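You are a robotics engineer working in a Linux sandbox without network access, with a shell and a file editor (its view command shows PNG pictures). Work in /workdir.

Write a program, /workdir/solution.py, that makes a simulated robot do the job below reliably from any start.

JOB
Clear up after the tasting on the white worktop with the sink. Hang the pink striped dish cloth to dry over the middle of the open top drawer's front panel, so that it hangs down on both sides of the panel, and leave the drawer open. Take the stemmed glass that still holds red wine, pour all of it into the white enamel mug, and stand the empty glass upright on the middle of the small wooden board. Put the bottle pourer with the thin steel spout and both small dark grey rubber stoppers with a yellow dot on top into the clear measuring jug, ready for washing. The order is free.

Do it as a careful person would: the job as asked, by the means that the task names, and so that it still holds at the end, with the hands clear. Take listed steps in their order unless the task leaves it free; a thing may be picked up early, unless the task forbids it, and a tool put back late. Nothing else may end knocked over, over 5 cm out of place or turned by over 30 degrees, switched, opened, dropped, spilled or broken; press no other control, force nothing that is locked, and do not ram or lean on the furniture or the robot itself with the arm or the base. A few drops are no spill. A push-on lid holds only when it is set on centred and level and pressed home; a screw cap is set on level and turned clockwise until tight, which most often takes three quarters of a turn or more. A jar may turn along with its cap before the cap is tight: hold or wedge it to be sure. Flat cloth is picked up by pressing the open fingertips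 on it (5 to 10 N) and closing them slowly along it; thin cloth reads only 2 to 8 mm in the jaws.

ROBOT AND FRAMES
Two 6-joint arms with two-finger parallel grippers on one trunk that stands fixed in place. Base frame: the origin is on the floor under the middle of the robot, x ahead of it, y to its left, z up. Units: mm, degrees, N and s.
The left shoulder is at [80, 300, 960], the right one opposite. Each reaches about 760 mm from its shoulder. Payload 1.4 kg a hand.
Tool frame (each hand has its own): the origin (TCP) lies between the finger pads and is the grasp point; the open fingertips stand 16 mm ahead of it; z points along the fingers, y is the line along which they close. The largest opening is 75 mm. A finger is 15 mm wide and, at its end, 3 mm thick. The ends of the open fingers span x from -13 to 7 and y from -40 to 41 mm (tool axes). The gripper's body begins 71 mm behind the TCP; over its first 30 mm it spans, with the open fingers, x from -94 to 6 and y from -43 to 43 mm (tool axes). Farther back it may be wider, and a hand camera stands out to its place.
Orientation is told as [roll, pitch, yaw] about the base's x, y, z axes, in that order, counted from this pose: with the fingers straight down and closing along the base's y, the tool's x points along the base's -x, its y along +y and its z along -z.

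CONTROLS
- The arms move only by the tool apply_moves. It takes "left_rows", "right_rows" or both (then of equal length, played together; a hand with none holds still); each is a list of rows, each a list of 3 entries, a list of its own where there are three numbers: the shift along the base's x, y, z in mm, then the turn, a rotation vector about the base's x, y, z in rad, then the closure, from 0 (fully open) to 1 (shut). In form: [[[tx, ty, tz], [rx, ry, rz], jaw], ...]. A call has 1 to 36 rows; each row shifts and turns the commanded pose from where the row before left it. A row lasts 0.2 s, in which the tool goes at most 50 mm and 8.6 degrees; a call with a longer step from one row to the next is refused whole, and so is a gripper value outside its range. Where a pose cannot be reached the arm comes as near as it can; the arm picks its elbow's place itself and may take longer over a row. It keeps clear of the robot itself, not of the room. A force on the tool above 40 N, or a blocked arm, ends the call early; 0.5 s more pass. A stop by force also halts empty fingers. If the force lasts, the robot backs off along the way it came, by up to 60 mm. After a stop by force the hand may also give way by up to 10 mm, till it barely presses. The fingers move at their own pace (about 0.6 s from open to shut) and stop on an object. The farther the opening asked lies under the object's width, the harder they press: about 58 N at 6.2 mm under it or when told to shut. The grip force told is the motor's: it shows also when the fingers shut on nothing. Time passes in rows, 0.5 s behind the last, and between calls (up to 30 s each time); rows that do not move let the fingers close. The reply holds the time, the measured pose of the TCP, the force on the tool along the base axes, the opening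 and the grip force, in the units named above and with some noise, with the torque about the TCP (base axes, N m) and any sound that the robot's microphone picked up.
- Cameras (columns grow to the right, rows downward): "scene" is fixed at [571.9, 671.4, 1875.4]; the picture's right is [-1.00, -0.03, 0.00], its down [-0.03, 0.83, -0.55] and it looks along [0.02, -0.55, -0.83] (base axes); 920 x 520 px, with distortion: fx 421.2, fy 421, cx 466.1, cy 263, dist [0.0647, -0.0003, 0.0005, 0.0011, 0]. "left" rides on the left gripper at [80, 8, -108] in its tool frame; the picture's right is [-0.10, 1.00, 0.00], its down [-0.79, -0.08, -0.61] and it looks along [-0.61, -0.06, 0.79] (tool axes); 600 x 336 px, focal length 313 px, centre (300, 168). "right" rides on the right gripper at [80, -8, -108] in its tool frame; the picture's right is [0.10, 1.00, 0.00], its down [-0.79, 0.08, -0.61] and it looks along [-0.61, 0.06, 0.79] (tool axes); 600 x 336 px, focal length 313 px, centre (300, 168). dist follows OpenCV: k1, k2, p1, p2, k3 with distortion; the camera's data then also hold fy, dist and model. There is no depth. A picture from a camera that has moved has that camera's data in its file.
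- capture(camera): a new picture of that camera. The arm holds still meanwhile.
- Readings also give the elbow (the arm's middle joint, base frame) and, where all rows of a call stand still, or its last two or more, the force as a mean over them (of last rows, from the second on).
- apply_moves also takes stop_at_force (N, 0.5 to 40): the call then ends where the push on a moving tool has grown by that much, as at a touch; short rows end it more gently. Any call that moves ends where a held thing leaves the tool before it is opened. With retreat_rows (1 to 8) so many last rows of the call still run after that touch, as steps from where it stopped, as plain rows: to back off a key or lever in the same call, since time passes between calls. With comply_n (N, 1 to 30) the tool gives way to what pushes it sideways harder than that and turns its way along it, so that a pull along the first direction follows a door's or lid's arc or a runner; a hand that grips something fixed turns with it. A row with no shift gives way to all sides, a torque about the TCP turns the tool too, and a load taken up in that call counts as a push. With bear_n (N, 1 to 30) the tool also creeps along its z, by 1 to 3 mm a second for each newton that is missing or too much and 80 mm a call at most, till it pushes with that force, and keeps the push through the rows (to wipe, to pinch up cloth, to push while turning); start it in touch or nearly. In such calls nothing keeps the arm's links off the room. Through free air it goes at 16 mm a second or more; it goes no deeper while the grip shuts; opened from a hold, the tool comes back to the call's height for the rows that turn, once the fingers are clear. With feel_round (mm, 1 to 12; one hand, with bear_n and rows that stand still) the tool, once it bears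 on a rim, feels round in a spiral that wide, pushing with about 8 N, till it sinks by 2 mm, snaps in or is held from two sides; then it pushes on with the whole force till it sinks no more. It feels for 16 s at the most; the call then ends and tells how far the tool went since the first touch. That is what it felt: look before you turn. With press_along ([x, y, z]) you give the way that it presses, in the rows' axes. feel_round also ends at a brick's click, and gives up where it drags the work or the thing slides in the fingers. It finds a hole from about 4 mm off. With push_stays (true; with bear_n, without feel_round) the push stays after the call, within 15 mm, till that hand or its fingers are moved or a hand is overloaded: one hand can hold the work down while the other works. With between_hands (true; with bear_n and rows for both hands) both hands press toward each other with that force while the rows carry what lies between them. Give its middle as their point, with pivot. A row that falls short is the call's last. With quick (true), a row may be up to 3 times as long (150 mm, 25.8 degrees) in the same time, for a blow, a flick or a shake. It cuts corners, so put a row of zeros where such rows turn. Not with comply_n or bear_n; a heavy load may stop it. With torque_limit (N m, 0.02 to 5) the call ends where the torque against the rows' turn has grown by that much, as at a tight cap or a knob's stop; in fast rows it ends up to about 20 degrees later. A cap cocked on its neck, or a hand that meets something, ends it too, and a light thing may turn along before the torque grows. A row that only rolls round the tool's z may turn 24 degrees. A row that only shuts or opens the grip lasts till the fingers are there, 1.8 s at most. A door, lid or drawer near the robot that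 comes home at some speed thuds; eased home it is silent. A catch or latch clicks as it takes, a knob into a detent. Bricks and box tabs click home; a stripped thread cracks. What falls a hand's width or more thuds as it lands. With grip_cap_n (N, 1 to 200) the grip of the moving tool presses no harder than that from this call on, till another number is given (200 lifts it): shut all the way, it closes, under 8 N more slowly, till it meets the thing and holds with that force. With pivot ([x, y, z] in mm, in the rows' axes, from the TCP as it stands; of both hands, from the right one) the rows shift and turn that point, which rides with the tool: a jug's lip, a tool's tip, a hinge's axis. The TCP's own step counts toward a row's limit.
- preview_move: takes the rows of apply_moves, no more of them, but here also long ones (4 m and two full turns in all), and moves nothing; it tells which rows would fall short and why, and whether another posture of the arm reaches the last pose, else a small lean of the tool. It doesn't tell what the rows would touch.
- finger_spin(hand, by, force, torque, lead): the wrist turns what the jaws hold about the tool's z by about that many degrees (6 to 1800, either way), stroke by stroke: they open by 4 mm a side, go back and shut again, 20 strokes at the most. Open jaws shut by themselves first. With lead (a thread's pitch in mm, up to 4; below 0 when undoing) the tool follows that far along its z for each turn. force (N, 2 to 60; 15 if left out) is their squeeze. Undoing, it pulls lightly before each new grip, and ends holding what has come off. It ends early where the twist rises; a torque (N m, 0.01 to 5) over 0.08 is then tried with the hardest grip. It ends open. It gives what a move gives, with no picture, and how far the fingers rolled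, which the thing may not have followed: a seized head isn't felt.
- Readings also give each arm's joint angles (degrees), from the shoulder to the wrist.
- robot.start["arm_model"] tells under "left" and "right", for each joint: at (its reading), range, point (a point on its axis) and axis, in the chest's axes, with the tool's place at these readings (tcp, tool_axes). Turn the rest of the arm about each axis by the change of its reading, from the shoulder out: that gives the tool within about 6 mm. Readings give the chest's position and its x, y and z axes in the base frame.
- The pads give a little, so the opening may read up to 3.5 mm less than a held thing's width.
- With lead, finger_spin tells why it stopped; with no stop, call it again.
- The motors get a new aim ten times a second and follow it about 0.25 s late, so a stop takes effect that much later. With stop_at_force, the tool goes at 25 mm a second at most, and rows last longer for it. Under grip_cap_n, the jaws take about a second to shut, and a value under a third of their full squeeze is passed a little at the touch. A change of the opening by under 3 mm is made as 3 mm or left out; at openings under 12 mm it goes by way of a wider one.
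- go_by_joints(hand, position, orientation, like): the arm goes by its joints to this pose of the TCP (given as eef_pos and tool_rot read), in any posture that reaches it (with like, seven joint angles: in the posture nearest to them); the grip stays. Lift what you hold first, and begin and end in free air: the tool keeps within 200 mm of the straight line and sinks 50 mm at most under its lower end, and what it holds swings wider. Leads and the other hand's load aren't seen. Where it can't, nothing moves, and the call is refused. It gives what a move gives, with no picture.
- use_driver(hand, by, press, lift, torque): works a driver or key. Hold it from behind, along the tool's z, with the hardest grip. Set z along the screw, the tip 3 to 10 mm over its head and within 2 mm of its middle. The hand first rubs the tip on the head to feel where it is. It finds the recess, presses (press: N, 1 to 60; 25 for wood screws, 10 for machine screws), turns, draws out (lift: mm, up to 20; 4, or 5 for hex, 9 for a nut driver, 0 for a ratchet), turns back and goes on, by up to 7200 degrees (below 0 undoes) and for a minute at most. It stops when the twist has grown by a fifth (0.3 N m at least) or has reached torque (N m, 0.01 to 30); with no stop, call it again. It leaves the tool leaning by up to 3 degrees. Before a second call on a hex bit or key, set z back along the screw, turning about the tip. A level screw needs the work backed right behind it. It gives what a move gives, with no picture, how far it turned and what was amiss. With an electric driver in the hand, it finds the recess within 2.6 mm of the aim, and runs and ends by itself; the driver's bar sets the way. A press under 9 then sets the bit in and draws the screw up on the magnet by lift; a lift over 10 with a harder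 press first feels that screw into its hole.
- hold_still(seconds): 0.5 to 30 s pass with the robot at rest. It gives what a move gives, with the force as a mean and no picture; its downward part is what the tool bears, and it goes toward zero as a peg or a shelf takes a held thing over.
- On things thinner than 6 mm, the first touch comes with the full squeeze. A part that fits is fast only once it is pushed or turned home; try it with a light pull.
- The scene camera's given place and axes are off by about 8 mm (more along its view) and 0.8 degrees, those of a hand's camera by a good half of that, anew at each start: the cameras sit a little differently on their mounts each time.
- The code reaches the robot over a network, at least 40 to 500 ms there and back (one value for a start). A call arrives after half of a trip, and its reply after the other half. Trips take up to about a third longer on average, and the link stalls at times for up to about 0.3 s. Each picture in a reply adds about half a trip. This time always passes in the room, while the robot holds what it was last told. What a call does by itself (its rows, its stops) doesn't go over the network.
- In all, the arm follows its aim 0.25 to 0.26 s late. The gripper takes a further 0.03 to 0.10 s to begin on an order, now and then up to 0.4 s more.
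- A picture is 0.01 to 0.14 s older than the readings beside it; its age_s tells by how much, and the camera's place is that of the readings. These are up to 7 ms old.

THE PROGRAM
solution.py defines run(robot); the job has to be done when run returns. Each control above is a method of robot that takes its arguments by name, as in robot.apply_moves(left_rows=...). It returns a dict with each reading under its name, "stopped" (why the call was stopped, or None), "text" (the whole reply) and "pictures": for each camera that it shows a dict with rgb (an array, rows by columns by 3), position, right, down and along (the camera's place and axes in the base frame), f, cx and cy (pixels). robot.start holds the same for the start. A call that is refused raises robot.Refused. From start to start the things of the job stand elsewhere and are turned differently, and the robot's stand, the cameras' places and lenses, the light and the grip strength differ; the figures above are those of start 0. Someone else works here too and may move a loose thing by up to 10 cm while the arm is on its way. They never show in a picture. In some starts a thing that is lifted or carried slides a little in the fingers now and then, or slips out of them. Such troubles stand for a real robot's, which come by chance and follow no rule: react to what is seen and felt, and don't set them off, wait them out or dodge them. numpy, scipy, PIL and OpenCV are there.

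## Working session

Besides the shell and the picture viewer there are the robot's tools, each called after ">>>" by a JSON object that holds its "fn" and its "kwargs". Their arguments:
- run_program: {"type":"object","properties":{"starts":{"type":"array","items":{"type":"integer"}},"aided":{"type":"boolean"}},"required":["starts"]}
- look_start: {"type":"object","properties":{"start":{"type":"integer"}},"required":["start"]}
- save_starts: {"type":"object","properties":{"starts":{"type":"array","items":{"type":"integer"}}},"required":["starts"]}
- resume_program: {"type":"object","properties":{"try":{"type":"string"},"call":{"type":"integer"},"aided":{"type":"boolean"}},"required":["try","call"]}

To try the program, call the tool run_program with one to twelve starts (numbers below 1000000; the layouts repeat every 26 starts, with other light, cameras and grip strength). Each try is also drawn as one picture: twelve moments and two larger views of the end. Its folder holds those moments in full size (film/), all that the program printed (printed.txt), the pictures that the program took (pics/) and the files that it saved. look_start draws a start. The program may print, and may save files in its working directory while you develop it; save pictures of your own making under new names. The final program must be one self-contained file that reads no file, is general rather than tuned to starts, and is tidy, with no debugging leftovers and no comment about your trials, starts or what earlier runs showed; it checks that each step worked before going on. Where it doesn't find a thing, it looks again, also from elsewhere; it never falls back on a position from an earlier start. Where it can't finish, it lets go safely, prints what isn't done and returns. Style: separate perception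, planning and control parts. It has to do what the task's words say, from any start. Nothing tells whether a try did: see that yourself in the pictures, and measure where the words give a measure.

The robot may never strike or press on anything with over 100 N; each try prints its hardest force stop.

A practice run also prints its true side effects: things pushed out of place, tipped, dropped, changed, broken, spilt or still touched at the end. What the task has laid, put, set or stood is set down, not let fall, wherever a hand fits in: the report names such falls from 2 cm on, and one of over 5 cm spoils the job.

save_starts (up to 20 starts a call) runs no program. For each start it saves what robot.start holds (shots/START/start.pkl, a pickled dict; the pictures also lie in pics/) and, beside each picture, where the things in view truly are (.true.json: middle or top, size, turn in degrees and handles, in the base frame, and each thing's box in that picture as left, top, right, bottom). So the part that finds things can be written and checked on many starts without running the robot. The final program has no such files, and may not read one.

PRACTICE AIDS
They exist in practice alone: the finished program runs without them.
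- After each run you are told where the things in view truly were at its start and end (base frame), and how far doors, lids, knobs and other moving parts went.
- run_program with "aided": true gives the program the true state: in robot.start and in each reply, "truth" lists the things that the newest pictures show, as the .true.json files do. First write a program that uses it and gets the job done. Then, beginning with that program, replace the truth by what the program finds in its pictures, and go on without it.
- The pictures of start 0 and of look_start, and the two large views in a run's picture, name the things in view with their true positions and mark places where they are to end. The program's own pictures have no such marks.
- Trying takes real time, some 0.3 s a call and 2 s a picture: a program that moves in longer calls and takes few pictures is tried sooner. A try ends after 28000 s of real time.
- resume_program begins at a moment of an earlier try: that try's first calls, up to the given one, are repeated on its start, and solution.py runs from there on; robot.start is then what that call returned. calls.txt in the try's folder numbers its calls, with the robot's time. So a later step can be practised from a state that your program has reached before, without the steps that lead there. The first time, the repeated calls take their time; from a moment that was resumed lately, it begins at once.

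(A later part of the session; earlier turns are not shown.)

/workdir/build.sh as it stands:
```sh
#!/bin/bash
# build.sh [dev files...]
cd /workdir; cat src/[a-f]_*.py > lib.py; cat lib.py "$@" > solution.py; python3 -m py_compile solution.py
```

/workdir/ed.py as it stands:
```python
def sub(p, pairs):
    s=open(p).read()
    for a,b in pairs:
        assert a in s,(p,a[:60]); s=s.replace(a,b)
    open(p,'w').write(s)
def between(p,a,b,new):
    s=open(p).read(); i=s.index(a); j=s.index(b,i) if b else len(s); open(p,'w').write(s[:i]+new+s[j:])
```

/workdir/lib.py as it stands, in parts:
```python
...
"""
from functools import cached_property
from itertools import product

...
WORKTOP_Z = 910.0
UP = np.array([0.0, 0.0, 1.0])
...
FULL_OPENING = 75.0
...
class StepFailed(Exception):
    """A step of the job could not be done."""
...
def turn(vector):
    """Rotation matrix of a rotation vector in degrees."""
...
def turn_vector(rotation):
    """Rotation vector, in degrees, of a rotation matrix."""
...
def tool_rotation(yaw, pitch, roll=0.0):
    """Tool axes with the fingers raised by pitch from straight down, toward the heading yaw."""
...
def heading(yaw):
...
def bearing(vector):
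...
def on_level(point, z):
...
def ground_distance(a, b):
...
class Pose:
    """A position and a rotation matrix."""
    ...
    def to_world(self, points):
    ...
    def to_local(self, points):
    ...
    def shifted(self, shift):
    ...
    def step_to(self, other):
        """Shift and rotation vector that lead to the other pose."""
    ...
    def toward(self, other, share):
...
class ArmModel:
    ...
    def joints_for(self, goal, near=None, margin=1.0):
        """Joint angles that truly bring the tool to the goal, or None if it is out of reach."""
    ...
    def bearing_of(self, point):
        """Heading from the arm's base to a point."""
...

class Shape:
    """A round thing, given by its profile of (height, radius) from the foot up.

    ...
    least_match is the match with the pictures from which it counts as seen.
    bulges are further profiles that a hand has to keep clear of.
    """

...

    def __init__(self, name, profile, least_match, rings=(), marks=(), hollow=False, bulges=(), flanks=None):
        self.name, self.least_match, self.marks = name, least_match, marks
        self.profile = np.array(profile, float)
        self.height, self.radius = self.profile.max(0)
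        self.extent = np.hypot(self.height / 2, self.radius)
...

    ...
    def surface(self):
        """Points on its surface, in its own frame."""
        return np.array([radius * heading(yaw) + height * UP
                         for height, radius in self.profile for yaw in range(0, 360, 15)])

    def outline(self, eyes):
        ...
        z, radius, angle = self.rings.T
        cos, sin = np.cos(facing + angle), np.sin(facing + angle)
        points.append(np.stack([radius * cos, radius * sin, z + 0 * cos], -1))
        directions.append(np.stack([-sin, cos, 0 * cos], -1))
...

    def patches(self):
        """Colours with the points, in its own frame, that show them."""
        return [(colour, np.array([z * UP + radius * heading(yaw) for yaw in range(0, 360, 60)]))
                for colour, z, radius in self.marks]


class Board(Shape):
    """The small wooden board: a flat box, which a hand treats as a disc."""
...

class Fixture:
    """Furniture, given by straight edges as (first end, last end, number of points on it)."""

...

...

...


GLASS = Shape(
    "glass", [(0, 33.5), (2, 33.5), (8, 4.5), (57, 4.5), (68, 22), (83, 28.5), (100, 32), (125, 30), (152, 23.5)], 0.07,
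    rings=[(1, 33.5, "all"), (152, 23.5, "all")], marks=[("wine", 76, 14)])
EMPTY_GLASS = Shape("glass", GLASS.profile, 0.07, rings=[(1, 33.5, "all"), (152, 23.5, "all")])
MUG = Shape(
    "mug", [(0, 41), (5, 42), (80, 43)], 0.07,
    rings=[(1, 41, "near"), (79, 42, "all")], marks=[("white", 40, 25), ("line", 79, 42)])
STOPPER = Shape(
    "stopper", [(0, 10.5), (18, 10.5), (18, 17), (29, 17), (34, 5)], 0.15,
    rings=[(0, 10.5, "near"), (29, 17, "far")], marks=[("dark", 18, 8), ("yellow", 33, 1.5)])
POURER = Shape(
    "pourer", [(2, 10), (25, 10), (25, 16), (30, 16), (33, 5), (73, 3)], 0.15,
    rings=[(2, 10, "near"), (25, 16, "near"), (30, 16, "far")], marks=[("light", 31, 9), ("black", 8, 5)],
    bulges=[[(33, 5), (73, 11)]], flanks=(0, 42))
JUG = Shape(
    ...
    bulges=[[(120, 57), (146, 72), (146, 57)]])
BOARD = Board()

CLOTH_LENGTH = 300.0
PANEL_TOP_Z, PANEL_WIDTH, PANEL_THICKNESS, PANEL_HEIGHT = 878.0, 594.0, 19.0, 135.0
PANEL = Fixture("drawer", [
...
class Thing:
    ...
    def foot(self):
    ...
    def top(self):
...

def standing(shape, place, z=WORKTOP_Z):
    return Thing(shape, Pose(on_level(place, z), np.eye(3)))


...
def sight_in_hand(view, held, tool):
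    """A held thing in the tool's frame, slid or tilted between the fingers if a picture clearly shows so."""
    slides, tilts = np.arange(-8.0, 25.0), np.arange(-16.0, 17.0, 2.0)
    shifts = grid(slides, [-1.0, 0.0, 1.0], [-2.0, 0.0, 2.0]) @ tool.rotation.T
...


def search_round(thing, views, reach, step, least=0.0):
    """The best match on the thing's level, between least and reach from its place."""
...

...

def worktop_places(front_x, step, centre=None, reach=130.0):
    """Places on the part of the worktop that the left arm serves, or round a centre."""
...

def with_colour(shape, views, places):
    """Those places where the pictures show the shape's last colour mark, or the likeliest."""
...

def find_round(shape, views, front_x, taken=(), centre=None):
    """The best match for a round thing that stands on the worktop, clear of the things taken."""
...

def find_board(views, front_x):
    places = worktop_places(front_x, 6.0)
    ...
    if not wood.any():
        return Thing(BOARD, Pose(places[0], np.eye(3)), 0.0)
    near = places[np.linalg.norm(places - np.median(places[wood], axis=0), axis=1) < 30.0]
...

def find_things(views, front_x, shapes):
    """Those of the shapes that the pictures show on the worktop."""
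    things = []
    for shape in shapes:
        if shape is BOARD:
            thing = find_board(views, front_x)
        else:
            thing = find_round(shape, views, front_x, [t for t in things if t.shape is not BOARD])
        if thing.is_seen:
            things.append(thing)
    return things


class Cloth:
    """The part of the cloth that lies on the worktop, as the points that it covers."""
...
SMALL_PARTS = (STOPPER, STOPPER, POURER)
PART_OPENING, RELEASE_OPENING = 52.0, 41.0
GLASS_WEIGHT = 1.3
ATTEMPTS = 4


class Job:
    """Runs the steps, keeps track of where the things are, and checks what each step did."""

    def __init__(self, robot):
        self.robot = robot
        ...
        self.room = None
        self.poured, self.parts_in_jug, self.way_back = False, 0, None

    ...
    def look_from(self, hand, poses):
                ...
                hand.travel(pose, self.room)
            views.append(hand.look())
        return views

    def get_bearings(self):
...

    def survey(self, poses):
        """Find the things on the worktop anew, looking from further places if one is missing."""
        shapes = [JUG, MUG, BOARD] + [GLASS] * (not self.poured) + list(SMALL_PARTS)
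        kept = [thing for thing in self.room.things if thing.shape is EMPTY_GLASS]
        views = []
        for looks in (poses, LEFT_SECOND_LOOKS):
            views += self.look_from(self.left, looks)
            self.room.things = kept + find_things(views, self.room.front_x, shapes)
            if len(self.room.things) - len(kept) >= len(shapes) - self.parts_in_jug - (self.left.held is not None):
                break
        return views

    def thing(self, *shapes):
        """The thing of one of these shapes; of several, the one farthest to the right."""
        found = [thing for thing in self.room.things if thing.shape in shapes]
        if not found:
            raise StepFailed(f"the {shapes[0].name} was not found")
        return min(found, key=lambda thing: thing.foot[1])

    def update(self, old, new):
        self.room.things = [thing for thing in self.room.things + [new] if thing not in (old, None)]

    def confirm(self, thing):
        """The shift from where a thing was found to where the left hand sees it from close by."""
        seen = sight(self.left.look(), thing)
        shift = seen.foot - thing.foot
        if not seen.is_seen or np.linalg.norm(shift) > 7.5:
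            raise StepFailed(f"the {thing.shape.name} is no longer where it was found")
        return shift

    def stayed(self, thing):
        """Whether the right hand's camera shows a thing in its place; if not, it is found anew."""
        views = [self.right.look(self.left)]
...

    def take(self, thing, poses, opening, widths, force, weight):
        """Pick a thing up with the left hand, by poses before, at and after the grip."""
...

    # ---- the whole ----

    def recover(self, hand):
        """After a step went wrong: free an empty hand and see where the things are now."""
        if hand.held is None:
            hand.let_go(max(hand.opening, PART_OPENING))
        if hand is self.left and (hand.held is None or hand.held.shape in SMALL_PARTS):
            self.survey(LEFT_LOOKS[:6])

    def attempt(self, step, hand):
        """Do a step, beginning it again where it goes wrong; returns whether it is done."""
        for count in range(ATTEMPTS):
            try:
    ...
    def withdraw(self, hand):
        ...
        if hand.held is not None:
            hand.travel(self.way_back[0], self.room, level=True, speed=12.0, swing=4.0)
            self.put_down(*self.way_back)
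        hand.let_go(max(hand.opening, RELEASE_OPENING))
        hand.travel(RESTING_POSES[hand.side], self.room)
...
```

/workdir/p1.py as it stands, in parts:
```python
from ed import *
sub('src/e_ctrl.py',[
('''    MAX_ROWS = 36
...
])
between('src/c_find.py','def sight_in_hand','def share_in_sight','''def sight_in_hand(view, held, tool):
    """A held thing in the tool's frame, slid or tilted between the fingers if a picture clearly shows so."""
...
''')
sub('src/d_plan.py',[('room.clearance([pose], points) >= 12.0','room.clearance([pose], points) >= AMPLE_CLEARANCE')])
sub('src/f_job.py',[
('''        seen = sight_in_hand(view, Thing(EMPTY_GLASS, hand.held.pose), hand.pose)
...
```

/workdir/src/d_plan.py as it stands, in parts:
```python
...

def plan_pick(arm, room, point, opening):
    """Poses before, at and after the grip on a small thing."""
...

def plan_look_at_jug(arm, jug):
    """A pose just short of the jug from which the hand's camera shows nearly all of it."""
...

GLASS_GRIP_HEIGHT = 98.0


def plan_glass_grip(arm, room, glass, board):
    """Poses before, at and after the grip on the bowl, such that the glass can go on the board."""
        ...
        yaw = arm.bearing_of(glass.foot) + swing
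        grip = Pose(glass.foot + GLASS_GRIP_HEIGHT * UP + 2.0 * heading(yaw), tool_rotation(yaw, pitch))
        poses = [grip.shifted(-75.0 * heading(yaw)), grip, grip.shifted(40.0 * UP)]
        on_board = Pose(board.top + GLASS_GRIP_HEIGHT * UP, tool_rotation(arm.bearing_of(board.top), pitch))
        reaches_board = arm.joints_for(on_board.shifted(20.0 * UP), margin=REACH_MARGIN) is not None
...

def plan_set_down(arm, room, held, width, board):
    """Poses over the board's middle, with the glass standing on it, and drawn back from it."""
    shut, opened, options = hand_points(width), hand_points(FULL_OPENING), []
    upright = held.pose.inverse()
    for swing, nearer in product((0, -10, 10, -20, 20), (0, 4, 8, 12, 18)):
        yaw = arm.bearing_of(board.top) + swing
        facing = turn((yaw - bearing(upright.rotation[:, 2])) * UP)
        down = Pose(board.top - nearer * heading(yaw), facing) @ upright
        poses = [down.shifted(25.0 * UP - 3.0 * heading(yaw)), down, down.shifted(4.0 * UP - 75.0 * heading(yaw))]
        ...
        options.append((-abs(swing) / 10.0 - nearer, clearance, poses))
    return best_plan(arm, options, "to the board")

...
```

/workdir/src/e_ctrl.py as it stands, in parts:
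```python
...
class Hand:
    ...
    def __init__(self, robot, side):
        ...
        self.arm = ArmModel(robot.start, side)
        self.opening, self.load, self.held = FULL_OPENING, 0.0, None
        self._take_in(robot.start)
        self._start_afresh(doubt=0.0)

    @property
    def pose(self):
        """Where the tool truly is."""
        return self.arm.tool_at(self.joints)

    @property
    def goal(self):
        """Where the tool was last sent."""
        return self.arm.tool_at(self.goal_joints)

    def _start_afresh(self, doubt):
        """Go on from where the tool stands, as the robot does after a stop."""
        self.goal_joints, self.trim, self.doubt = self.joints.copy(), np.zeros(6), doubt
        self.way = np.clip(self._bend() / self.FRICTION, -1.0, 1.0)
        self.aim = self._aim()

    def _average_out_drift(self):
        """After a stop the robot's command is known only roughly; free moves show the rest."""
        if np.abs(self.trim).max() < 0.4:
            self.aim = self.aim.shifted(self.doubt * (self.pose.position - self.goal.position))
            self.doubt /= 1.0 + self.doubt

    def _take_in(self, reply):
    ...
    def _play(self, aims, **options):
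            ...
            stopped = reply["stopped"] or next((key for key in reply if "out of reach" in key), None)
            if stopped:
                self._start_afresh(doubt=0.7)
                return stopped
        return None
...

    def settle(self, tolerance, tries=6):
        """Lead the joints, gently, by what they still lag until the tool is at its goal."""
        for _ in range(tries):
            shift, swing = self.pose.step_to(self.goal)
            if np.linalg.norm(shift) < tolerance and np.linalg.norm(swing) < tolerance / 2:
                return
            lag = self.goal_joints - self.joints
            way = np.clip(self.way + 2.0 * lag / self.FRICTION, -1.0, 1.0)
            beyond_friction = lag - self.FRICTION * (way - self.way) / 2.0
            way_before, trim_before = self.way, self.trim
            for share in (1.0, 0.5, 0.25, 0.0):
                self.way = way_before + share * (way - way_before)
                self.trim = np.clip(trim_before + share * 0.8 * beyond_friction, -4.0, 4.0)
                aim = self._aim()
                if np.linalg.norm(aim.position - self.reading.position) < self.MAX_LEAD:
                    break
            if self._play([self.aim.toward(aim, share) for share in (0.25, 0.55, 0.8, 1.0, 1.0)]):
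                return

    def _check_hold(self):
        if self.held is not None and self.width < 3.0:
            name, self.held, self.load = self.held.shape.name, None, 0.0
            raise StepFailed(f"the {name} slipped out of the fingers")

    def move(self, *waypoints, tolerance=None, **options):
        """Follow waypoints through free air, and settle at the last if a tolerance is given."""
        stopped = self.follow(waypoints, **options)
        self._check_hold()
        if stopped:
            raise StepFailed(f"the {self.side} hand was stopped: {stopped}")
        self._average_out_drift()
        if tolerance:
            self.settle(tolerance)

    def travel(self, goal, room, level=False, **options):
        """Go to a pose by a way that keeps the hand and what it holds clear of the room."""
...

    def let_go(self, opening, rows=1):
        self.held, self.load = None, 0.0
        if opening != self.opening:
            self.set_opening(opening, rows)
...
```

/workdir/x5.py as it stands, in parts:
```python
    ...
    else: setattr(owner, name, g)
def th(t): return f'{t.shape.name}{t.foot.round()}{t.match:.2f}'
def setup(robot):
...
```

```bash
cd /workdir && cat > p2.py <<'EOF'
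from ed import *
# ---- control
sub('src/e_ctrl.py',[
('''        self.opening, self.load, self.held = FULL_OPENING, 0.0, None
        self._take_in(robot.start)
        self._start_afresh(doubt=0.0)
''','''        self.opening, self.load = FULL_OPENING, 0.0
        self.held, self.held_width, self.has_slipped = None, 0.0, False
        self._take_in(robot.start)
        self._start_afresh()
'''),
('''    def _start_afresh(self, doubt):
        """Go on from where the tool stands, as the robot does after a stop."""
        self.goal_joints, self.trim, self.doubt = self.joints.copy(), np.zeros(6), doubt
''','''    @property
    def miss(self):
        """The shift from the tool's goal to where it is."""
        return self.pose.position - self.goal.position

    def _start_afresh(self):
        """Go on from where the tool stands, as the robot does after a stop."""
        self.goal_joints, self.trim = self.joints.copy(), np.zeros(6)
'''),
('''    def _average_out_drift(self):
        """After a stop the robot's command is known only roughly; free moves show the rest."""
        if np.abs(self.trim).max() < 0.4:
            self.aim = self.aim.shifted(self.doubt * (self.pose.position - self.goal.position))
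            self.doubt /= 1.0 + self.doubt
''','''    def correct_drift(self):
        """After a stop the robot's command is known only roughly; a miss in free air shows the rest."""
        if np.linalg.norm(self.miss) > 7.0:
            self.aim = self.aim.shifted(0.6 * self.miss)
'''),
('self._start_afresh(doubt=0.7)','self._start_afresh()'),
('''        self._average_out_drift()
''',''),
('''            if stopped:
                self._start_afresh()
''','''            if self.held is not None:
                self.has_slipped |= self.width < self.held_width - 4.0 or "left the tool" in str(stopped)
            if stopped:
                self._start_afresh()
'''),
])
between('src/e_ctrl.py','    def settle(self','    def travel(','''    def settle(self, tolerance, tries=6):
        """Lead the joints, gently, by what they still lag until the tool is at its goal."""
        for _ in range(tries):
            shift, swing = self.pose.step_to(self.goal)
            if np.linalg.norm(shift) < tolerance and np.linalg.norm(swing) < tolerance / 2:
                break
            lag, way_before, trim_before = self.goal_joints - self.joints, self.way, self.trim
            way = np.clip(way_before + 2.0 * lag / self.FRICTION, -1.0, 1.0)
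            beyond_friction = lag - self.FRICTION * (way - way_before) / 2.0
            for share in (1.0, 0.5, 0.25, 0.0):
                self.way = way_before + share * (way - way_before)
                self.trim = np.clip(trim_before + share * 0.8 * beyond_friction, -4.0, 4.0)
                aim = self._aim()
                if np.linalg.norm(aim.position - self.reading.position) < self.MAX_LEAD:
                    break
            stopped = self._play([self.aim.toward(aim, share) for share in (0.25, 0.55, 0.8, 1.0, 1.0)])
            if stopped or self.has_slipped:
                return stopped
        return "it does not come to its place" if np.linalg.norm(self.miss) > 18.0 else None

    def move(self, *waypoints, tolerance=None, **options):
        """Follow waypoints through free air, and settle at the last if a tolerance is given."""
        stopped = self.follow(waypoints, **options)
        if tolerance and not stopped and not self.has_slipped:
            stopped = self.settle(tolerance)
        if self.has_slipped:
            raise StepFailed(f"the {self.held.shape.name} slipped in the fingers")
        if stopped:
            raise StepFailed(f"the {self.side} hand was stopped: {stopped}")

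''')
sub('src/e_ctrl.py',[
('''    def let_go(self, opening, rows=1):
        self.held, self.load = None, 0.0
''','''    def hold(self, thing):
        """Take note of a thing, given in the tool's frame, that the fingers hold as they are now."""
        self.held, self.held_width, self.has_slipped = thing, self.width, False

    def let_go(self, opening, rows=1):
        self.hold(None)
        self.load = 0.0
'''),
])
# ---- things
sub('src/a_things.py',[
('''    bulges are further profiles that a hand has to keep clear of.
''','''    bulges are further profiles that a hand has to keep clear of; grip is the height to take it at.
'''),
('''    def __init__(self, name, profile, least_match, rings=(), marks=(), hollow=False, bulges=(), flanks=None):
        self.name, self.least_match, self.marks = name, least_match, marks
''','''    def __init__(self, name, profile, least_match, rings=(), marks=(), hollow=False, bulges=(),
                 flanks=None, grip=0.0):
        self.name, self.least_match, self.marks, self.grip = name, least_match, marks, grip * UP
'''),
('''        cos, sin = np.cos(facing + angle), np.sin(facing + angle)
''','''        angle = facing + angle + np.pi * (eyes[:, 2:] < z)
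        cos, sin = np.cos(angle), np.sin(angle)
'''),
('''class Fixture:''','''class Fallen:
    """A small round thing that lies tipped over toward its x; its foot is under its dark body."""

    MARGIN = Shape.MARGIN

    def __init__(self, shape, tilt, body, marks):
        self.upright, self.name, self.least_match = shape, shape.name, shape.least_match
        rotation = turn([0, tilt, 0])
        lowest = (shape.surface() @ rotation[2]).min()
        self.frame = Pose([-body * rotation[0, 2], 0.0, -lowest], rotation)
        self.grip = self.frame.to_world(body * UP)
        self.height, self.radius = self.surface()[:, 2].max(), shape.radius
        self.extent = np.linalg.norm(self.surface() - self.height / 2 * UP, axis=1).max()
        self._patches = [(colour, self.frame.to_world(ring(z, radius))) for colour, z, radius in marks]

    def distance(self, points):
        return self.upright.distance(self.frame.to_local(points))

    def surface(self):
        return self.frame.to_world(self.upright.surface())

    def outline(self, eyes):
        points, directions = self.upright.outline(self.frame.to_local(eyes))
        return self.frame.to_world(points), directions @ self.frame.rotation.T

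    def patches(self):
        return self._patches


class Fixture:'''),
('''        return np.array([radius * heading(yaw) + height * UP
                         for height, radius in self.profile for yaw in range(0, 360, 15)])
''','''        return np.vstack([ring(height, radius, 24) for height, radius in self.profile])
'''),
('''        return [(colour, np.array([z * UP + radius * heading(yaw) for yaw in range(0, 360, 60)]))
                for colour, z, radius in self.marks]
''','''        return [(colour, ring(z, radius)) for colour, z, radius in self.marks]
'''),
('''class Shape:''','''def ring(height, radius, count=6):
    return np.array([height * UP + radius * heading(yaw) for yaw in np.arange(count) * 360.0 / count])


class Shape:'''),
('''GLASS = Shape(
    "glass", [(0, 33.5), (2, 33.5), (8, 4.5), (57, 4.5), (68, 22), (83, 28.5), (100, 32), (125, 30), (152, 23.5)], 0.07,
    rings=[(1, 33.5, "all"), (152, 23.5, "all")], marks=[("wine", 76, 14)])
EMPTY_GLASS = Shape("glass", GLASS.profile, 0.07, rings=[(1, 33.5, "all"), (152, 23.5, "all")])
''','''GLASS_PROFILE = [(0, 33.5), (2, 33.5), (8, 4.5), (57, 4.5), (68, 22), (83, 28.5), (100, 32), (125, 30),
                 (152, 23.5)]
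GLASS_RINGS = [(1, 33.5, "all"), (152, 23.5, "all")]
GLASS = Shape("glass", GLASS_PROFILE, 0.07, GLASS_RINGS, marks=[("wine", 76, 14)], grip=98)
EMPTY_GLASS = Shape("glass", GLASS_PROFILE, 0.07, GLASS_RINGS, grip=98)
'''),
('''marks=[("dark", 18, 8), ("yellow", 33, 1.5)])''','''marks=[("dark", 18, 8), ("yellow", 33, 1.5)], grip=25)'''),
('''flanks=(0, 42))''','''flanks=(0, 42), grip=29)'''),
('''BOARD = Board()
''','''BOARD = Board()
FALLEN = {STOPPER: [Fallen(STOPPER, tilt, 20, [("dark", 18, 8)]) for tilt in (70, 90, 157, 180)],
          POURER: [Fallen(POURER, tilt, 18, [("light", 45, 1), ("black", 12, 5)]) for tilt in (75, 102)]}
'''),
])
sub('src/c_find.py',[
('np.arange(-8.0, 25.0), np.arange(-16.0, 17.0, 2.0)','np.arange(-8.0, 33.0), np.arange(-16.0, 17.0, 2.0)'),
('''def search_round(''','''def slid_down(held, width):
    """A held thing in the tool's frame, slid down its axis until it fits between the fingers."""
    if isinstance(held.shape, Fallen):
        return held
    slides = np.arange(held.shape.height)
    radii = np.interp(held.pose.to_local(np.zeros(3))[2] + slides, *held.shape.profile.T, right=0.0)
    slide = slides[np.argmax(2.0 * radii <= width + 1.5)]
    return Thing(held.shape, held.pose.shifted(-slide * held.pose.rotation[:, 2]))


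def search_round('''),
])
between('src/c_find.py','def find_round(','def find_board','''def free_places(shape, views, front_x, taken):
    """Places on the worktop that show the shape's colour and are clear of the things taken."""
    places = with_colour(shape, views, worktop_places(front_x, 3.0 if shape.radius < 20 else 5.0))
    for other in taken:
        apart = np.linalg.norm(places[:, :2] - other.foot[:2], axis=1)
        places = places[(apart > 0.8 * (shape.radius + other.shape.radius)) | (other.shape is BOARD)]
    return places


def find_round(shape, views, front_x, taken=(), rotations=(np.eye(3),)):
    """The best match for a round thing on the worktop."""
    places = free_places(shape, views, front_x, taken)
    if len(places) == 0:
        return standing(shape, np.zeros(2), match=0.0)
    found = candidates(shape, views, places, rotations)[0]
    return refine(found, views, 5.0, JUG_LEANS) if shape is JUG else found


def find_fallen(shape, views, front_x, taken):
    """The best match for a small part that has tipped over."""
    rotations = [turn(yaw * UP) for yaw in range(0, 360, 24)]
    found = max((find_round(fallen, views, front_x, taken, rotations) for fallen in FALLEN[shape]),
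                key=lambda thing: thing.match)
    return refine(found, views, 4.0, [yaw * UP for yaw in (-12, -6, 0, 6, 12)])


''')
between('src/c_find.py','def worktop_places(','def with_colour','''def worktop_places(front_x, step):
    """Places on the part of the worktop that the left arm serves."""
    return grid(np.arange(front_x, front_x + 330.0, step), np.arange(-170.0, 640.0, step), [WORKTOP_Z])


''')
between('src/c_find.py','def find_things(','class Cloth','''def find_things(views, front_x, shapes):
    """Those of the shapes that the pictures show standing on the worktop."""
    things = []
    for shape in shapes:
        thing = find_board(views, front_x) if shape is BOARD else find_round(shape, views, front_x, things)
        if thing.is_seen:
            things.append(thing)
    return things


''')
sub('src/a_things.py',[('''def standing(shape, place, z=WORKTOP_Z):
    return Thing(shape, Pose(on_level(place, z), np.eye(3)))''','''def standing(shape, place, z=WORKTOP_Z, match=1.0):
    return Thing(shape, Pose(on_level(place, z), np.eye(3)), match)'''),
('''    @property
    def is_seen(self):''','''    @property
    def grip(self):
        return self.pose.to_world(self.shape.grip)

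    @property
    def is_seen(self):''')])
sub('src/c_find.py',[('return Thing(BOARD, Pose(places[0], np.eye(3)), 0.0)','return standing(BOARD, np.zeros(2), match=0.0)')])
EOF
python3 p2.py && ./build.sh && python3 -c "
from lib import *
for s in FALLEN:
    for f in FALLEN[s]: print(f.name,f.grip.round(1),round(f.height,1),round(f.extent,1))
print(len(worktop_places(577,3.)))
"
```

```text
stopper [ 0.   0.  16.7] 35.8 23.5
stopper [ 0.  0. 17.] 34.0 22.6
stopper [ 0.   0.  14.9] 37.4 22.3
stopper [ 0.  0. 14.] 34.0 20.8
pourer [ 0.   0.  13.8] 32.4 54.6
pourer [ 0.   0.  18.1] 32.3 54.8
29700
```

```bash
cd /workdir && cat > p3.py <<'EOF'
from ed import *
between('src/d_plan.py','def plan_pick(','def plan_look_at_jug','''def plan_pick(arm, room, part, opening):
    """Poses before, at and after the grip on a small part; one that lies is taken across its length."""
    points, options = hand_points(opening), []
    length = part.pose.rotation[:, 0] * isinstance(part.shape, Fallen)
    for swing, pitch, lean in product(range(-60, 61, 15), range(22, 59, 6), (0, -12, 12)):
        yaw = arm.bearing_of(part.grip) + swing
        grip = Pose(part.grip, turn(lean * heading(yaw)) @ tool_rotation(yaw, pitch))
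        poses = [grip.shifted(-45.0 * grip.rotation[:, 2]), grip, grip.shifted(25.0 * UP - 15.0 * heading(yaw))]
        askew = grip.rotation[:, 1] @ length
        merit = -abs(swing) / 15.0 - abs(pitch - 40) / 10.0 - abs(lean) / 4.0 - 16.0 * askew ** 2
        options.append((merit, room.without(part).clearance(poses, points), poses))
    return best_plan(arm, options, f"to the {part.shape.name}")


''')
sub('src/d_plan.py',[
('''GLASS_GRIP_HEIGHT = 98.0


''',''),
('glass.foot + GLASS_GRIP_HEIGHT * UP + 2.0','glass.grip + 2.0'),
('board.top + GLASS_GRIP_HEIGHT * UP','board.top + GLASS.grip'),
('def plan_set_down(arm, room, held, width, board):','def plan_set_down(arm, room, held, width, opening, place):'),
('''"""Poses over the board's middle, with the glass standing on it, and drawn back from it."""''','''"""Poses over a place, with the held thing standing on it, and drawn back from it."""'''),
('hand_points(width), hand_points(FULL_OPENING), []','hand_points(width), hand_points(opening), []'),
('''        yaw = arm.bearing_of(board.top) + swing
        facing''','''        yaw = arm.bearing_of(place) + swing
        facing'''),
('down = Pose(board.top - nearer','down = Pose(place - nearer'),
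('best_plan(arm, options, "to the board")','best_plan(arm, options, f"to set the {held.shape.name} down")'),
])
sub('src/a_model.py',[('from functools import cached_property\n','from collections import namedtuple\nfrom functools import cached_property\n')])
sub('src/f_job.py',[
('''PART_OPENING, RELEASE_OPENING = 52.0, 41.0
GLASS_WEIGHT = 1.3
''','''RELEASE_OPENING = 41.0
WINE_WEIGHT = 0.7
'''),
('''ATTEMPTS = 4
''','''ATTEMPTS = 4

Grip = namedtuple("Grip", "opening narrowest widest force weight")
GRIPS = {"glass": Grip(FULL_OPENING, 54.0, 68.0, 30.0, 1.3),
         "stopper": Grip(52.0, 15.0, 38.0, 25.0, 0.2),
         "pourer": Grip(52.0, 15.0, 38.0, 25.0, 0.2)}
'''),
('self.poured, self.parts_in_jug, self.way_back = False, 0, None','self.poured, self.in_jug, self.taken_from = False, [], None'),
('''            views.append(hand.look())
        return views
''','''            hand.correct_drift()
            views.append(hand.look())
        return views
'''),
('''        seen = sight(self.left.look(), thing)
        shift = seen.foot - thing.foot
        if not seen.is_seen or np.linalg.norm(shift) > 7.5:''','''        seen = sight(self.left.look(), thing, 12.0)
        shift = seen.foot - thing.foot
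        if not seen.is_seen or np.linalg.norm(shift) > 11.0:'''),
])
between('src/f_job.py','    def survey(','    def thing(','''    def survey(self, poses):
        """Find the things on the worktop anew, looking from further places if one is missing."""
        shapes = [JUG, MUG, BOARD] + [GLASS] * (not self.poured)
        kept = [thing for thing in self.room.things if thing.shape is EMPTY_GLASS]
        views = []
        for looks in (poses, LEFT_SECOND_LOOKS):
            views += self.look_from(self.left, looks)
            self.room.things = kept + find_things(views, self.room.front_x, shapes)
            all_there = len(self.room.things) == len(kept) + len(shapes)
            if all([self.find_parts(views, STOPPER), self.find_parts(views, POURER), all_there]):
                break
        return views

    def find_parts(self, views, shape):
        """Add the small parts of one shape to the room; returns whether all are accounted for."""
        held = self.left.held is not None and self.left.held.shape.name == shape.name
        count, outside = SMALL_PARTS.count(shape) - held, 0
        while outside < count:
            expected = outside + self.in_jug.count(shape.name) < count
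            part = find_round(shape, views, self.room.front_x, self.room.things)
            if expected and part.match < CLEAR_MATCH:
                fallen = find_fallen(shape, views, self.room.front_x, self.room.things)
                part = max(part, fallen, key=lambda thing: thing.match)
            if not part.is_seen:
                return not expected
            if not expected:
                self.in_jug.remove(shape.name)
            self.update(None, part)
            outside += 1
        return True

''')
sub('src/f_job.py',[('ATTEMPTS = 4\n','CLEAR_MATCH = 0.24\nATTEMPTS = 4\n')])
between('src/f_job.py','    def thing(','    def update(','''    def thing(self, name):
        found = [thing for thing in self.room.things if thing.shape.name == name]
        if not found:
            raise StepFailed(f"the {name} was not found")
        return found[0]

''')
between('src/f_job.py','    def take(','    # ---- the whole','''    def take(self, thing, before, at, lifted):
        """Pick a thing up with the left hand, by the poses before, at and after the grip."""
        hand, grip = self.left, GRIPS[thing.shape.name]
        hand.opening = grip.opening
        hand.travel(before, self.room, tolerance=3.5)
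        shift = self.confirm(thing)
        if thing.shape.height > 100.0:
            hand.move(before.toward(at, 0.45).shifted(shift), speed=10.0, tolerance=3.0)
            shift = self.confirm(thing)
        hand.move(at.shifted(shift), speed=8.0, tolerance=3.5)
        if not grip.narrowest < hand.set_opening(0.0, grip_cap_n=grip.force) < grip.widest:
            hand.set_opening(grip.opening)
            hand.move(before.shifted(shift), speed=8.0)
            raise StepFailed(f"the fingers did not close on the {thing.shape.name}")
        hand.hold(Thing(thing.shape, thing.pose.shifted(shift)).seen_from(hand.pose))
        self.taken_from = thing.foot + shift
        self.update(thing, None)
        hand.move(lifted.shifted(shift), speed=8.0, load=grip.weight + WINE_WEIGHT * (thing.shape is GLASS))

    def plan_put_down(self, place):
        hand = self.left
        return plan_set_down(hand.arm, self.room, hand.held, hand.width, GRIPS[hand.held.shape.name].opening, place)

    def put_down(self, down, back):
        """Lower what the left hand holds until it stands, let go and draw back."""
        hand = self.left
        hand.move(down.shifted(-2.0 * UP), speed=4.0)
        hand.press(0.6)
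        if hand.miss[2] > 8.0:
            hand.move(hand.goal.shifted((hand.miss[2] - 4.0) * UP), speed=4.0)
        thing = hand.held.carried_by(down)
        self.update(None, thing)
        hand.let_go(GRIPS[thing.shape.name].opening, rows=4)
        hand.move(back.shifted(max(0.0, hand.pose.position[2] - back.position[2]) * UP), speed=10.0)
        return thing

    def put_back(self):
        """Stand what the left hand holds where it was taken from."""
        hand = self.left
        over, down, back = self.plan_put_down(self.taken_from)
        if ground_distance(hand.goal.position, over.position) > 25.0:
            hand.travel(over, self.room, level=True, speed=12.0, swing=4.0)
        self.put_down(down, back)

    def deal_with_slip(self):
        """Put down a thing that has slid far in the fingers, so that it can be taken anew."""
        hand = self.left
        hand.wait(1.0)
        if hand.width < 3.0:
            lost = hand.held.carried_by(hand.pose)
            self.update(None, standing(lost.shape, lost.foot))
            hand.let_go(GRIPS[lost.shape.name].opening)
        else:
            hand.hold(slid_down(hand.held, hand.width))
            self.put_back()

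    # ---- the glass ----

    def examine_glass(self):
        """See how the glass sits in the fingers, and whether it holds wine."""
        hand = self.left
        view = hand.look()
        seen = sight_in_hand(view, Thing(EMPTY_GLASS, hand.held.pose), hand.pose)
        self.poured = colour_in([view], "black", seen.carried_by(hand.pose), (70.0, 74.0, 78.0), 10.0) < 0.08
        hand.held = Thing(EMPTY_GLASS if self.poured else GLASS, seen.pose)

    def pour(self):
        hand, empty_weight = self.left, GRIPS["glass"].weight
        for _ in range(ATTEMPTS):
            mug, held = self.thing("mug"), hand.held
            poses = plan_pour(hand.arm, self.room, held, hand.width, mug)
            hand.travel(poses[0], self.room, level=True, speed=12.0, swing=4.0, tolerance=4.0)
            self.examine_glass()
            if self.stayed(mug) and np.linalg.norm(hand.held.top - held.top) < 6.0:
                break
        else:
            raise StepFailed("the glass does not come to rest over the mug")
        way_back = poses[:1]
        try:
            for pose in poses[1:3]:
                hand.move(pose, speed=8.0, swing=3.0, tolerance=5.0)
                way_back.insert(0, pose)
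            for pose in poses[3:]:
                hand.move(pose, speed=8.0, swing=2.0, load=max(empty_weight, hand.load - 0.12), tolerance=7.0)
                hand.wait(0.8)
                way_back.insert(0, pose)
            hand.wait(3.0)
        finally:
            hand.move(*way_back, speed=12.0, swing=4.0)

    def set_glass_on_board(self):
        hand = self.left
        for _ in range(ATTEMPTS):
            board, held = self.thing("board"), hand.held
            over, down, back = self.plan_put_down(board.top)
            hand.travel(over, self.room, level=True, speed=15.0, swing=4.0, tolerance=3.0)
            self.examine_glass()
            if not self.poured:
                raise StepFailed("there is still wine in the glass")
            if self.stayed(board) and np.linalg.norm(hand.held.foot - held.foot) < 5.0:
                break
        else:
            raise StepFailed("the glass does not come to rest over the board")
        glass = self.put_down(down, back)
        seen = search_round(standing(EMPTY_GLASS, glass.foot, board.top[2]),
                            [hand.look(self.right), self.right.look(hand)], 45.0, 1.5)
        if not seen.is_seen:
            raise StepFailed("the glass is not seen standing on the board")
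        self.update(glass, seen)
        if ground_distance(seen.foot, board.foot) > ground_distance(glass.foot, board.foot) + 15.0:
            raise StepFailed("the glass does not stand on the middle of the board")

    def empty_glass(self):
        hand = self.left
        self.right.travel(WATCHING_LOOKS[0], self.room)
        if hand.held is None:
            glass = self.thing("glass")
            self.take(glass, *plan_glass_grip(hand.arm, self.room, glass, self.thing("board")))
            self.examine_glass()
        if not self.poured:
            self.pour()
        self.set_glass_on_board()

    # ---- the small parts ----

    def take_a_part(self):
        """Pick up the first of the small parts, from the right, to which there is a free way."""
        trouble = StepFailed("a small part was not found")
        for part in sorted(self.room.things, key=lambda thing: thing.foot[1]):
            if part.shape.name in (STOPPER.name, POURER.name):
                try:
                    poses = plan_pick(self.left.arm, self.room, part, GRIPS[part.shape.name].opening)
                except StepFailed as blocked:
                    trouble = blocked
                else:
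                    return self.take(part, *poses)
        raise trouble

    def drop_in_jug(self):
        hand, jug = self.left, self.thing("jug")
        hand.travel(plan_look_at_jug(hand.arm, jug), self.room, speed=20.0)
        if not is_in_place(jug, hand.look()):
            raise StepFailed("the jug is no longer where it was found")
        over, inside = plan_release_in_jug(hand.arm, self.room, jug, hand.held, hand.width, RELEASE_OPENING)
        hand.travel(over, self.room, speed=20.0, tolerance=4.0)
        hand.move(over.toward(inside, 0.6), speed=8.0, tolerance=4.0)
        hand.move(inside, speed=5.0)
        self.in_jug.append(hand.held.shape.name)
        hand.let_go(RELEASE_OPENING, rows=2)
        hand.wait(0.5)
        hand.move(over, speed=8.0, tolerance=6.0)

    def collect_parts(self):
        hand = self.left
        for _ in range(2 * len(SMALL_PARTS)):
            if hand.held is None:
                hand.opening = FULL_OPENING
                views = self.survey(SHORT_LOOKS)
                jug = self.thing("jug")
                if self.in_jug and colour_in(views, "dark", jug, (12.0, 20.0, 28.0, 45.0), 44.0) < 0.07:
                    self.in_jug.clear()
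                    raise StepFailed("the jug is empty")
                if len(self.in_jug) == len(SMALL_PARTS):
                    return
                self.take_a_part()
            self.drop_in_jug()
        raise StepFailed("the parts do not stay in the jug")

''')
between('src/f_job.py','    def recover(','    def attempt(','''    def recover(self, hand):
        """After a step went wrong: see to what the hand holds, and find where the things are now."""
        if hand.has_slipped:
            self.deal_with_slip()
        if hand.held is None:
            hand.let_go(max(hand.opening, RELEASE_OPENING))
        if hand is self.left and (hand.held is None or hand.held.shape.name != GLASS.name):
            self.survey(LEFT_LOOKS[:6])

''')
sub('src/f_job.py',[('''            hand.travel(self.way_back[0], self.room, level=True, speed=12.0, swing=4.0)
            self.put_down(*self.way_back)
''','''            self.put_back()
''')])
EOF
python3 p3.py && ./build.sh src/dev_log.py x5.py && python3 -m pyflakes lib.py 2>&1 | head
```

```text
python3.13: No module named pyflakes
```

```bash
cd /workdir && python3 - <<'EOF'
from ed import *
sub('src/f_job.py',[
('self.poured, self.in_jug, self.taken_from = False, [], None','self.taken_from, self.in_jug = None, []\n        self.was_tilted, self.poured = False, False'),
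('''        self.poured = colour_in([view], "black", seen.carried_by(hand.pose), (70.0, 74.0, 78.0), 10.0) < 0.08
''','''        wine = colour_in([view], "black", seen.carried_by(hand.pose), (70.0, 74.0, 78.0), 10.0)
        self.poured = self.was_tilted and wine < 0.08
'''),
('''            hand.wait(3.0)
        finally''','''            hand.wait(3.0)
            self.was_tilted = True
        finally'''),
])
sub('x5.py',[("def th(t): return f'{t.shape.name}{t.foot.round()}{t.match:.2f}'","def th(t): return f'{t.shape.name}{t.foot.round()}{t.match:.2f}' + (f'(tilt {turn_vector(t.shape.frame.rotation)[1]:.0f} yaw {bearing(t.pose.rotation[:,0]):.0f})' if isinstance(t.shape, Fallen) else '')")])
EOF
cat > x6.py <<'EOF'
def experiment(robot):
    setup(robot); J = Job(robot); J.get_bearings(); h = J.left
    rng = np.random.default_rng(int(abs(robot.start['left_eef_pos'][0] * 10) + robot.start['right_eef_pos'][2] * 10))
    parts = sorted([t for t in J.room.things if t.shape in SMALL_PARTS], key=lambda t: (t.shape is POURER, t.foot[1]))
    y0 = parts[0].foot[1] - 280
    for part, place in zip(parts, ((628, 262), (622, 372), (640, 318))):
        J.take(part, *plan_pick(h.arm, J.room, part, 52.0))
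        for _ in range(50):
            roll, yaw, pitch = rng.choice([-1, 1]) * rng.uniform(30, 100), rng.uniform(-35, 35), rng.uniform(35, 70)
            goal = Pose([place[0], place[1] + y0, 945 + rng.uniform(0, 20)], tool_rotation(yaw, pitch, roll))
            if h.arm.joints_for(goal, margin=5) is not None and J.room.clearance([goal], hand_points(52., h.held)) > 10: break
        h.move(h.goal.shifted(40 * UP), goal.shifted(50 * UP), speed=15.); h.move(goal, speed=8., tolerance=4.)
        h.let_go(60.); h.wait(1.); h.move(h.goal.shifted(70 * UP), speed=15.)
    h.move(LEFT_LOOKS[0])
    print(J.attempt(J.collect_parts, h))
EOF
./build.sh src/dev_log.py x5.py x6.py
```

```text
(no output)
```

>>> {"fn": "run_program", "kwargs": {"starts": [220,221,222,223], "aided": true}}

```text
start 220: the program ran to its end; ended at 78 s after 32 calls; force stops 0; side effects: vacuum stopper is still touched; picture: runs/015_start220/film.png
truly, at the start (base frame, mm): dish cloth middle [721.0, -199.0, 911.0], its own corners [[563.0, -354.0, 907.0], [865.0, -357.0, 911.0], [873.0, -53.0, 911.0], [571.0, -51.0, 910.0]], 100% lying open; used tasting glass middle [650.0, 200.0, 986.0], turned 0.0 degrees; enamel mug middle [785.0, 190.0, 950.0], turned 0.0 degrees; wooden box lid middle [689.0, 46.0, 915.0], turned 85.0 degrees; measuring jug middle [626.0, 475.0, 984.0], turned 90.0 degrees; vacuum stopper middle [610.0, 340.0, 927.0], turned 0.0 degrees; bottle pourer middle [687.0, 310.0, 948.0], turned 0.0 degrees; top drawer middle [674.0, -209.0, 787.0], slid to 150.0 (shut 0.0, open 475.0); opened wine bottle middle [355.0, -665.0, 1030.0], turned 180.0 degrees; opened wine bottle middle [245.0, -665.0, 1030.0], turned 180.0 degrees
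truly, at the end (base frame, mm): dish cloth middle [721.0, -199.0, 911.0], its own corners [[563.0, -354.0, 907.0], [865.0, -357.0, 911.0], [873.0, -53.0, 911.0], [571.0, -51.0, 910.0]], 100% lying open; used tasting glass middle [650.0, 200.0, 986.0], turned 0.0 degrees; enamel mug middle [785.0, 190.0, 950.0], turned 0.0 degrees; wooden box lid middle [689.0, 46.0, 915.0], turned 85.0 degrees; vacuum stopper middle [599.0, 289.0, 950.0], turned 0.0 degrees; measuring jug middle [626.0, 475.0, 984.0], turned 90.0 degrees; vacuum stopper middle [610.0, 340.0, 927.0], turned 0.0 degrees; bottle pourer middle [687.0, 310.0, 948.0], turned 0.0 degrees; top drawer middle [674.0, -209.0, 787.0], slid to 150.0 (shut 0.0, open 475.0)
truly, parts that move: top drawer slides from 0 (shut) to 475 (open) mm: 150 at the start, 150 to 150 on the way, 150 at the end
Traceback (most recent call last):
  File "solution.py", line 1752, in run
    try: experiment(robot)
         ~~~~~~~~~~^^^^^^^
  File "solution.py", line 1796, in experiment
    h.move(h.goal.shifted(40 * UP), goal.shifted(50 * UP), speed=15.); h.move(goal, speed=8., tolerance=4.)
    ~~~~~~^^^^^^^^^^^^^^^^^^^^^^^^^^^^^^^^^^^^^^^^^^^^^^^^^^^^^^^^^^^
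  File "solution.py", line 1764, in g
    r = f(*a, **k); s = show(r, *a)
  File "solution.py", line 1277, in move
    stopped = self.follow(waypoints, **options)
  File "solution.py", line 1244, in follow
    raise StepFailed(f"the {self.side} arm cannot reach {np.round(waypoints[-1].position)}")
<run_path>.StepFailed: the left arm cannot reach [ 628.  260. 1001.]

start 221: the program ran to its end; ended at 64 s after 32 calls; force stops 0; side effects: vacuum stopper is still touched; picture: runs/015_start221/film.png
truly, at the start (base frame, mm): dish cloth middle [721.0, -199.0, 911.0], its own corners [[563.0, -354.0, 907.0], [865.0, -357.0, 911.0], [873.0, -53.0, 911.0], [571.0, -51.0, 910.0]], 100% lying open; used tasting glass middle [650.0, 200.0, 986.0], turned 0.0 degrees; enamel mug middle [785.0, 190.0, 950.0], turned 0.0 degrees; wooden box lid middle [654.0, 53.0, 915.0], turned -17.0 degrees; vacuum stopper middle [610.0, 280.0, 927.0], turned 0.0 degrees; measuring jug middle [626.0, 475.0, 984.0], turned 90.0 degrees; vacuum stopper middle [610.0, 340.0, 927.0], turned 0.0 degrees; bottle pourer middle [687.0, 310.0, 948.0], turned 0.0 degrees; top drawer middle [674.0, -209.0, 787.0], slid to 150.0 (shut 0.0, open 475.0); opened wine bottle middle [355.0, -665.0, 1030.0], turned 180.0 degrees; opened wine bottle middle [245.0, -665.0, 1030.0], turned 180.0 degrees
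truly, at the end (base frame, mm): dish cloth middle [721.0, -199.0, 911.0], its own corners [[563.0, -354.0, 907.0], [865.0, -357.0, 911.0], [873.0, -53.0, 911.0], [571.0, -51.0, 910.0]], 100% lying open; used tasting glass middle [650.0, 200.0, 986.0], turned 0.0 degrees; enamel mug middle [785.0, 190.0, 950.0], turned 0.0 degrees; wooden box lid middle [654.0, 53.0, 915.0], turned -17.0 degrees; vacuum stopper middle [602.0, 290.0, 954.0], turned 0.0 degrees; measuring jug middle [626.0, 475.0, 984.0], turned 90.0 degrees; vacuum stopper middle [610.0, 340.0, 927.0], turned 0.0 degrees; bottle pourer middle [687.0, 310.0, 948.0], turned 0.0 degrees; top drawer middle [674.0, -209.0, 787.0], slid to 150.0 (shut 0.0, open 475.0)
truly, parts that move: top drawer slides from 0 (shut) to 475 (open) mm: 150 at the start, 150 to 150 on the way, 150 at the end
Traceback (most recent call last):
  File "solution.py", line 1752, in run
    try: experiment(robot)
         ~~~~~~~~~~^^^^^^^
  File "solution.py", line 1796, in experiment
    h.move(h.goal.shifted(40 * UP), goal.shifted(50 * UP), speed=15.); h.move(goal, speed=8., tolerance=4.)
    ~~~~~~^^^^^^^^^^^^^^^^^^^^^^^^^^^^^^^^^^^^^^^^^^^^^^^^^^^^^^^^^^^
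  File "solution.py", line 1764, in g
    r = f(*a, **k); s = show(r, *a)
  File "solution.py", line 1277, in move
    stopped = self.follow(waypoints, **options)
  File "solution.py", line 1244, in follow
    raise StepFailed(f"the {self.side} arm cannot reach {np.round(waypoints[-1].position)}")
<run_path>.StepFailed: the left arm cannot reach [ 628.  261. 1014.]

start 222: the program ran to its end; ended at 671 s after 215 calls; force stops 0; side effects: none; picture: runs/015_start222/film.png
truly, at the start (base frame, mm): dish cloth middle [721.0, -199.0, 911.0], its own corners [[563.0, -354.0, 908.0], [865.0, -357.0, 911.0], [873.0, -53.0, 911.0], [571.0, -51.0, 910.0]], 100% lying open; used tasting glass middle [650.0, 200.0, 986.0], turned 0.0 degrees; enamel mug middle [785.0, 190.0, 950.0], turned 0.0 degrees; wooden box lid middle [665.0, 40.0, 915.0], turned 86.0 degrees; vacuum stopper middle [610.0, 280.0, 927.0], turned 0.0 degrees; measuring jug middle [626.0, 475.0, 984.0], turned 90.0 degrees; vacuum stopper middle [610.0, 340.0, 927.0], turned 0.0 degrees; bottle pourer middle [687.0, 310.0, 948.0], turned 0.0 degrees; top drawer middle [674.0, -209.0, 787.0], slid to 150.0 (shut 0.0, open 475.0); opened wine bottle middle [355.0, -665.0, 1030.0], turned 180.0 degrees; opened wine bottle middle [245.0, -665.0, 1030.0], turned 180.0 degrees
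truly, at the end (base frame, mm): dish cloth middle [721.0, -199.0, 911.0], its own corners [[563.0, -354.0, 908.0], [865.0, -357.0, 911.0], [873.0, -53.0, 911.0], [571.0, -51.0, 910.0]], 100% lying open; used tasting glass middle [650.0, 200.0, 986.0], turned 0.0 degrees; enamel mug middle [785.0, 190.0, 950.0], turned 0.0 degrees; wooden box lid middle [665.0, 40.0, 915.0], turned 86.0 degrees; vacuum stopper middle [599.0, 453.0, 932.0], turned -154.0 degrees; measuring jug middle [626.0, 475.0, 984.0], turned 90.0 degrees; vacuum stopper middle [632.0, 387.0, 927.0], turned -93.0 degrees; bottle pourer middle [588.0, 336.0, 928.0], turned 108.0 degrees; top drawer middle [674.0, -209.0, 787.0], slid to 150.0 (shut 0.0, open 475.0)
truly, parts that move: top drawer slides from 0 (shut) to 475 (open) mm: 150 at the start, 150 to 150 on the way, 150 at the end; tap spout turns from 0 (shut) to 60 (open) degrees: 0 at the start, 0 to 0 on the way, 0 at the end
  [note] 89 heard: thud
Trouble: no free way within reach to the stopper.
Trouble: no free way within reach to the stopper.
Trouble: no free way within reach to the stopper.
Trouble: no free way within reach to the stopper.
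False

start 223: the program ran to its end; ended at 72 s after 32 calls; force stops 0; side effects: vacuum stopper is still touched; picture: runs/015_start223/film.png
truly, at the start (base frame, mm): dish cloth middle [721.0, -199.0, 911.0], its own corners [[563.0, -354.0, 907.0], [865.0, -357.0, 911.0], [873.0, -53.0, 911.0], [571.0, -51.0, 910.0]], 100% lying open; used tasting glass middle [650.0, 200.0, 986.0], turned 0.0 degrees; enamel mug middle [785.0, 190.0, 950.0], turned 0.0 degrees; wooden box lid middle [669.0, 27.0, 915.0], turned -12.0 degrees; vacuum stopper middle [610.0, 280.0, 927.0], turned 0.0 degrees; measuring jug middle [626.0, 475.0, 984.0], turned 90.0 degrees; vacuum stopper middle [610.0, 340.0, 927.0], turned 0.0 degrees; bottle pourer middle [687.0, 310.0, 948.0], turned 0.0 degrees; top drawer middle [674.0, -209.0, 787.0], slid to 150.0 (shut 0.0, open 475.0); opened wine bottle middle [355.0, -665.0, 1030.0], turned 180.0 degrees; opened wine bottle middle [245.0, -665.0, 1030.0], turned 180.0 degrees
truly, at the end (base frame, mm): dish cloth middle [721.0, -199.0, 911.0], its own corners [[563.0, -354.0, 907.0], [865.0, -357.0, 911.0], [873.0, -53.0, 911.0], [571.0, -51.0, 910.0]], 100% lying open; used tasting glass middle [650.0, 200.0, 986.0], turned 0.0 degrees; enamel mug middle [785.0, 190.0, 950.0], turned 0.0 degrees; wooden box lid middle [669.0, 27.0, 915.0], turned -12.0 degrees; vacuum stopper middle [603.0, 292.0, 953.0], turned -1.0 degrees; measuring jug middle [626.0, 475.0, 984.0], turned 90.0 degrees; vacuum stopper middle [610.0, 340.0, 927.0], turned 0.0 degrees; bottle pourer middle [687.0, 310.0, 948.0], turned 0.0 degrees; top drawer middle [674.0, -209.0, 787.0], slid to 150.0 (shut 0.0, open 475.0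)
truly, parts that move: top drawer slides from 0 (shut) to 475 (open) mm: 150 at the start, 150 to 150 on the way, 150 at the end
Traceback (most recent call last):
  File "solution.py", line 1752, in run
    try: experiment(robot)
         ~~~~~~~~~~^^^^^^^
  File "solution.py", line 1796, in experiment
    h.move(h.goal.shifted(40 * UP), goal.shifted(50 * UP), speed=15.); h.move(goal, speed=8., tolerance=4.)
    ~~~~~~^^^^^^^^^^^^^^^^^^^^^^^^^^^^^^^^^^^^^^^^^^^^^^^^^^^^^^^^^^^
  File "solution.py", line 1764, in g
    r = f(*a, **k); s = show(r, *a)
  File "solution.py", line 1277, in move
    stopped = self.follow(waypoints, **options)
  File "solution.py", line 1244, in follow
    raise StepFailed(f"the {self.side} arm cannot reach {np.round(waypoints[-1].position)}")
<run_path>.StepFailed: the left arm cannot reach [ 628.  261. 1004.]
```

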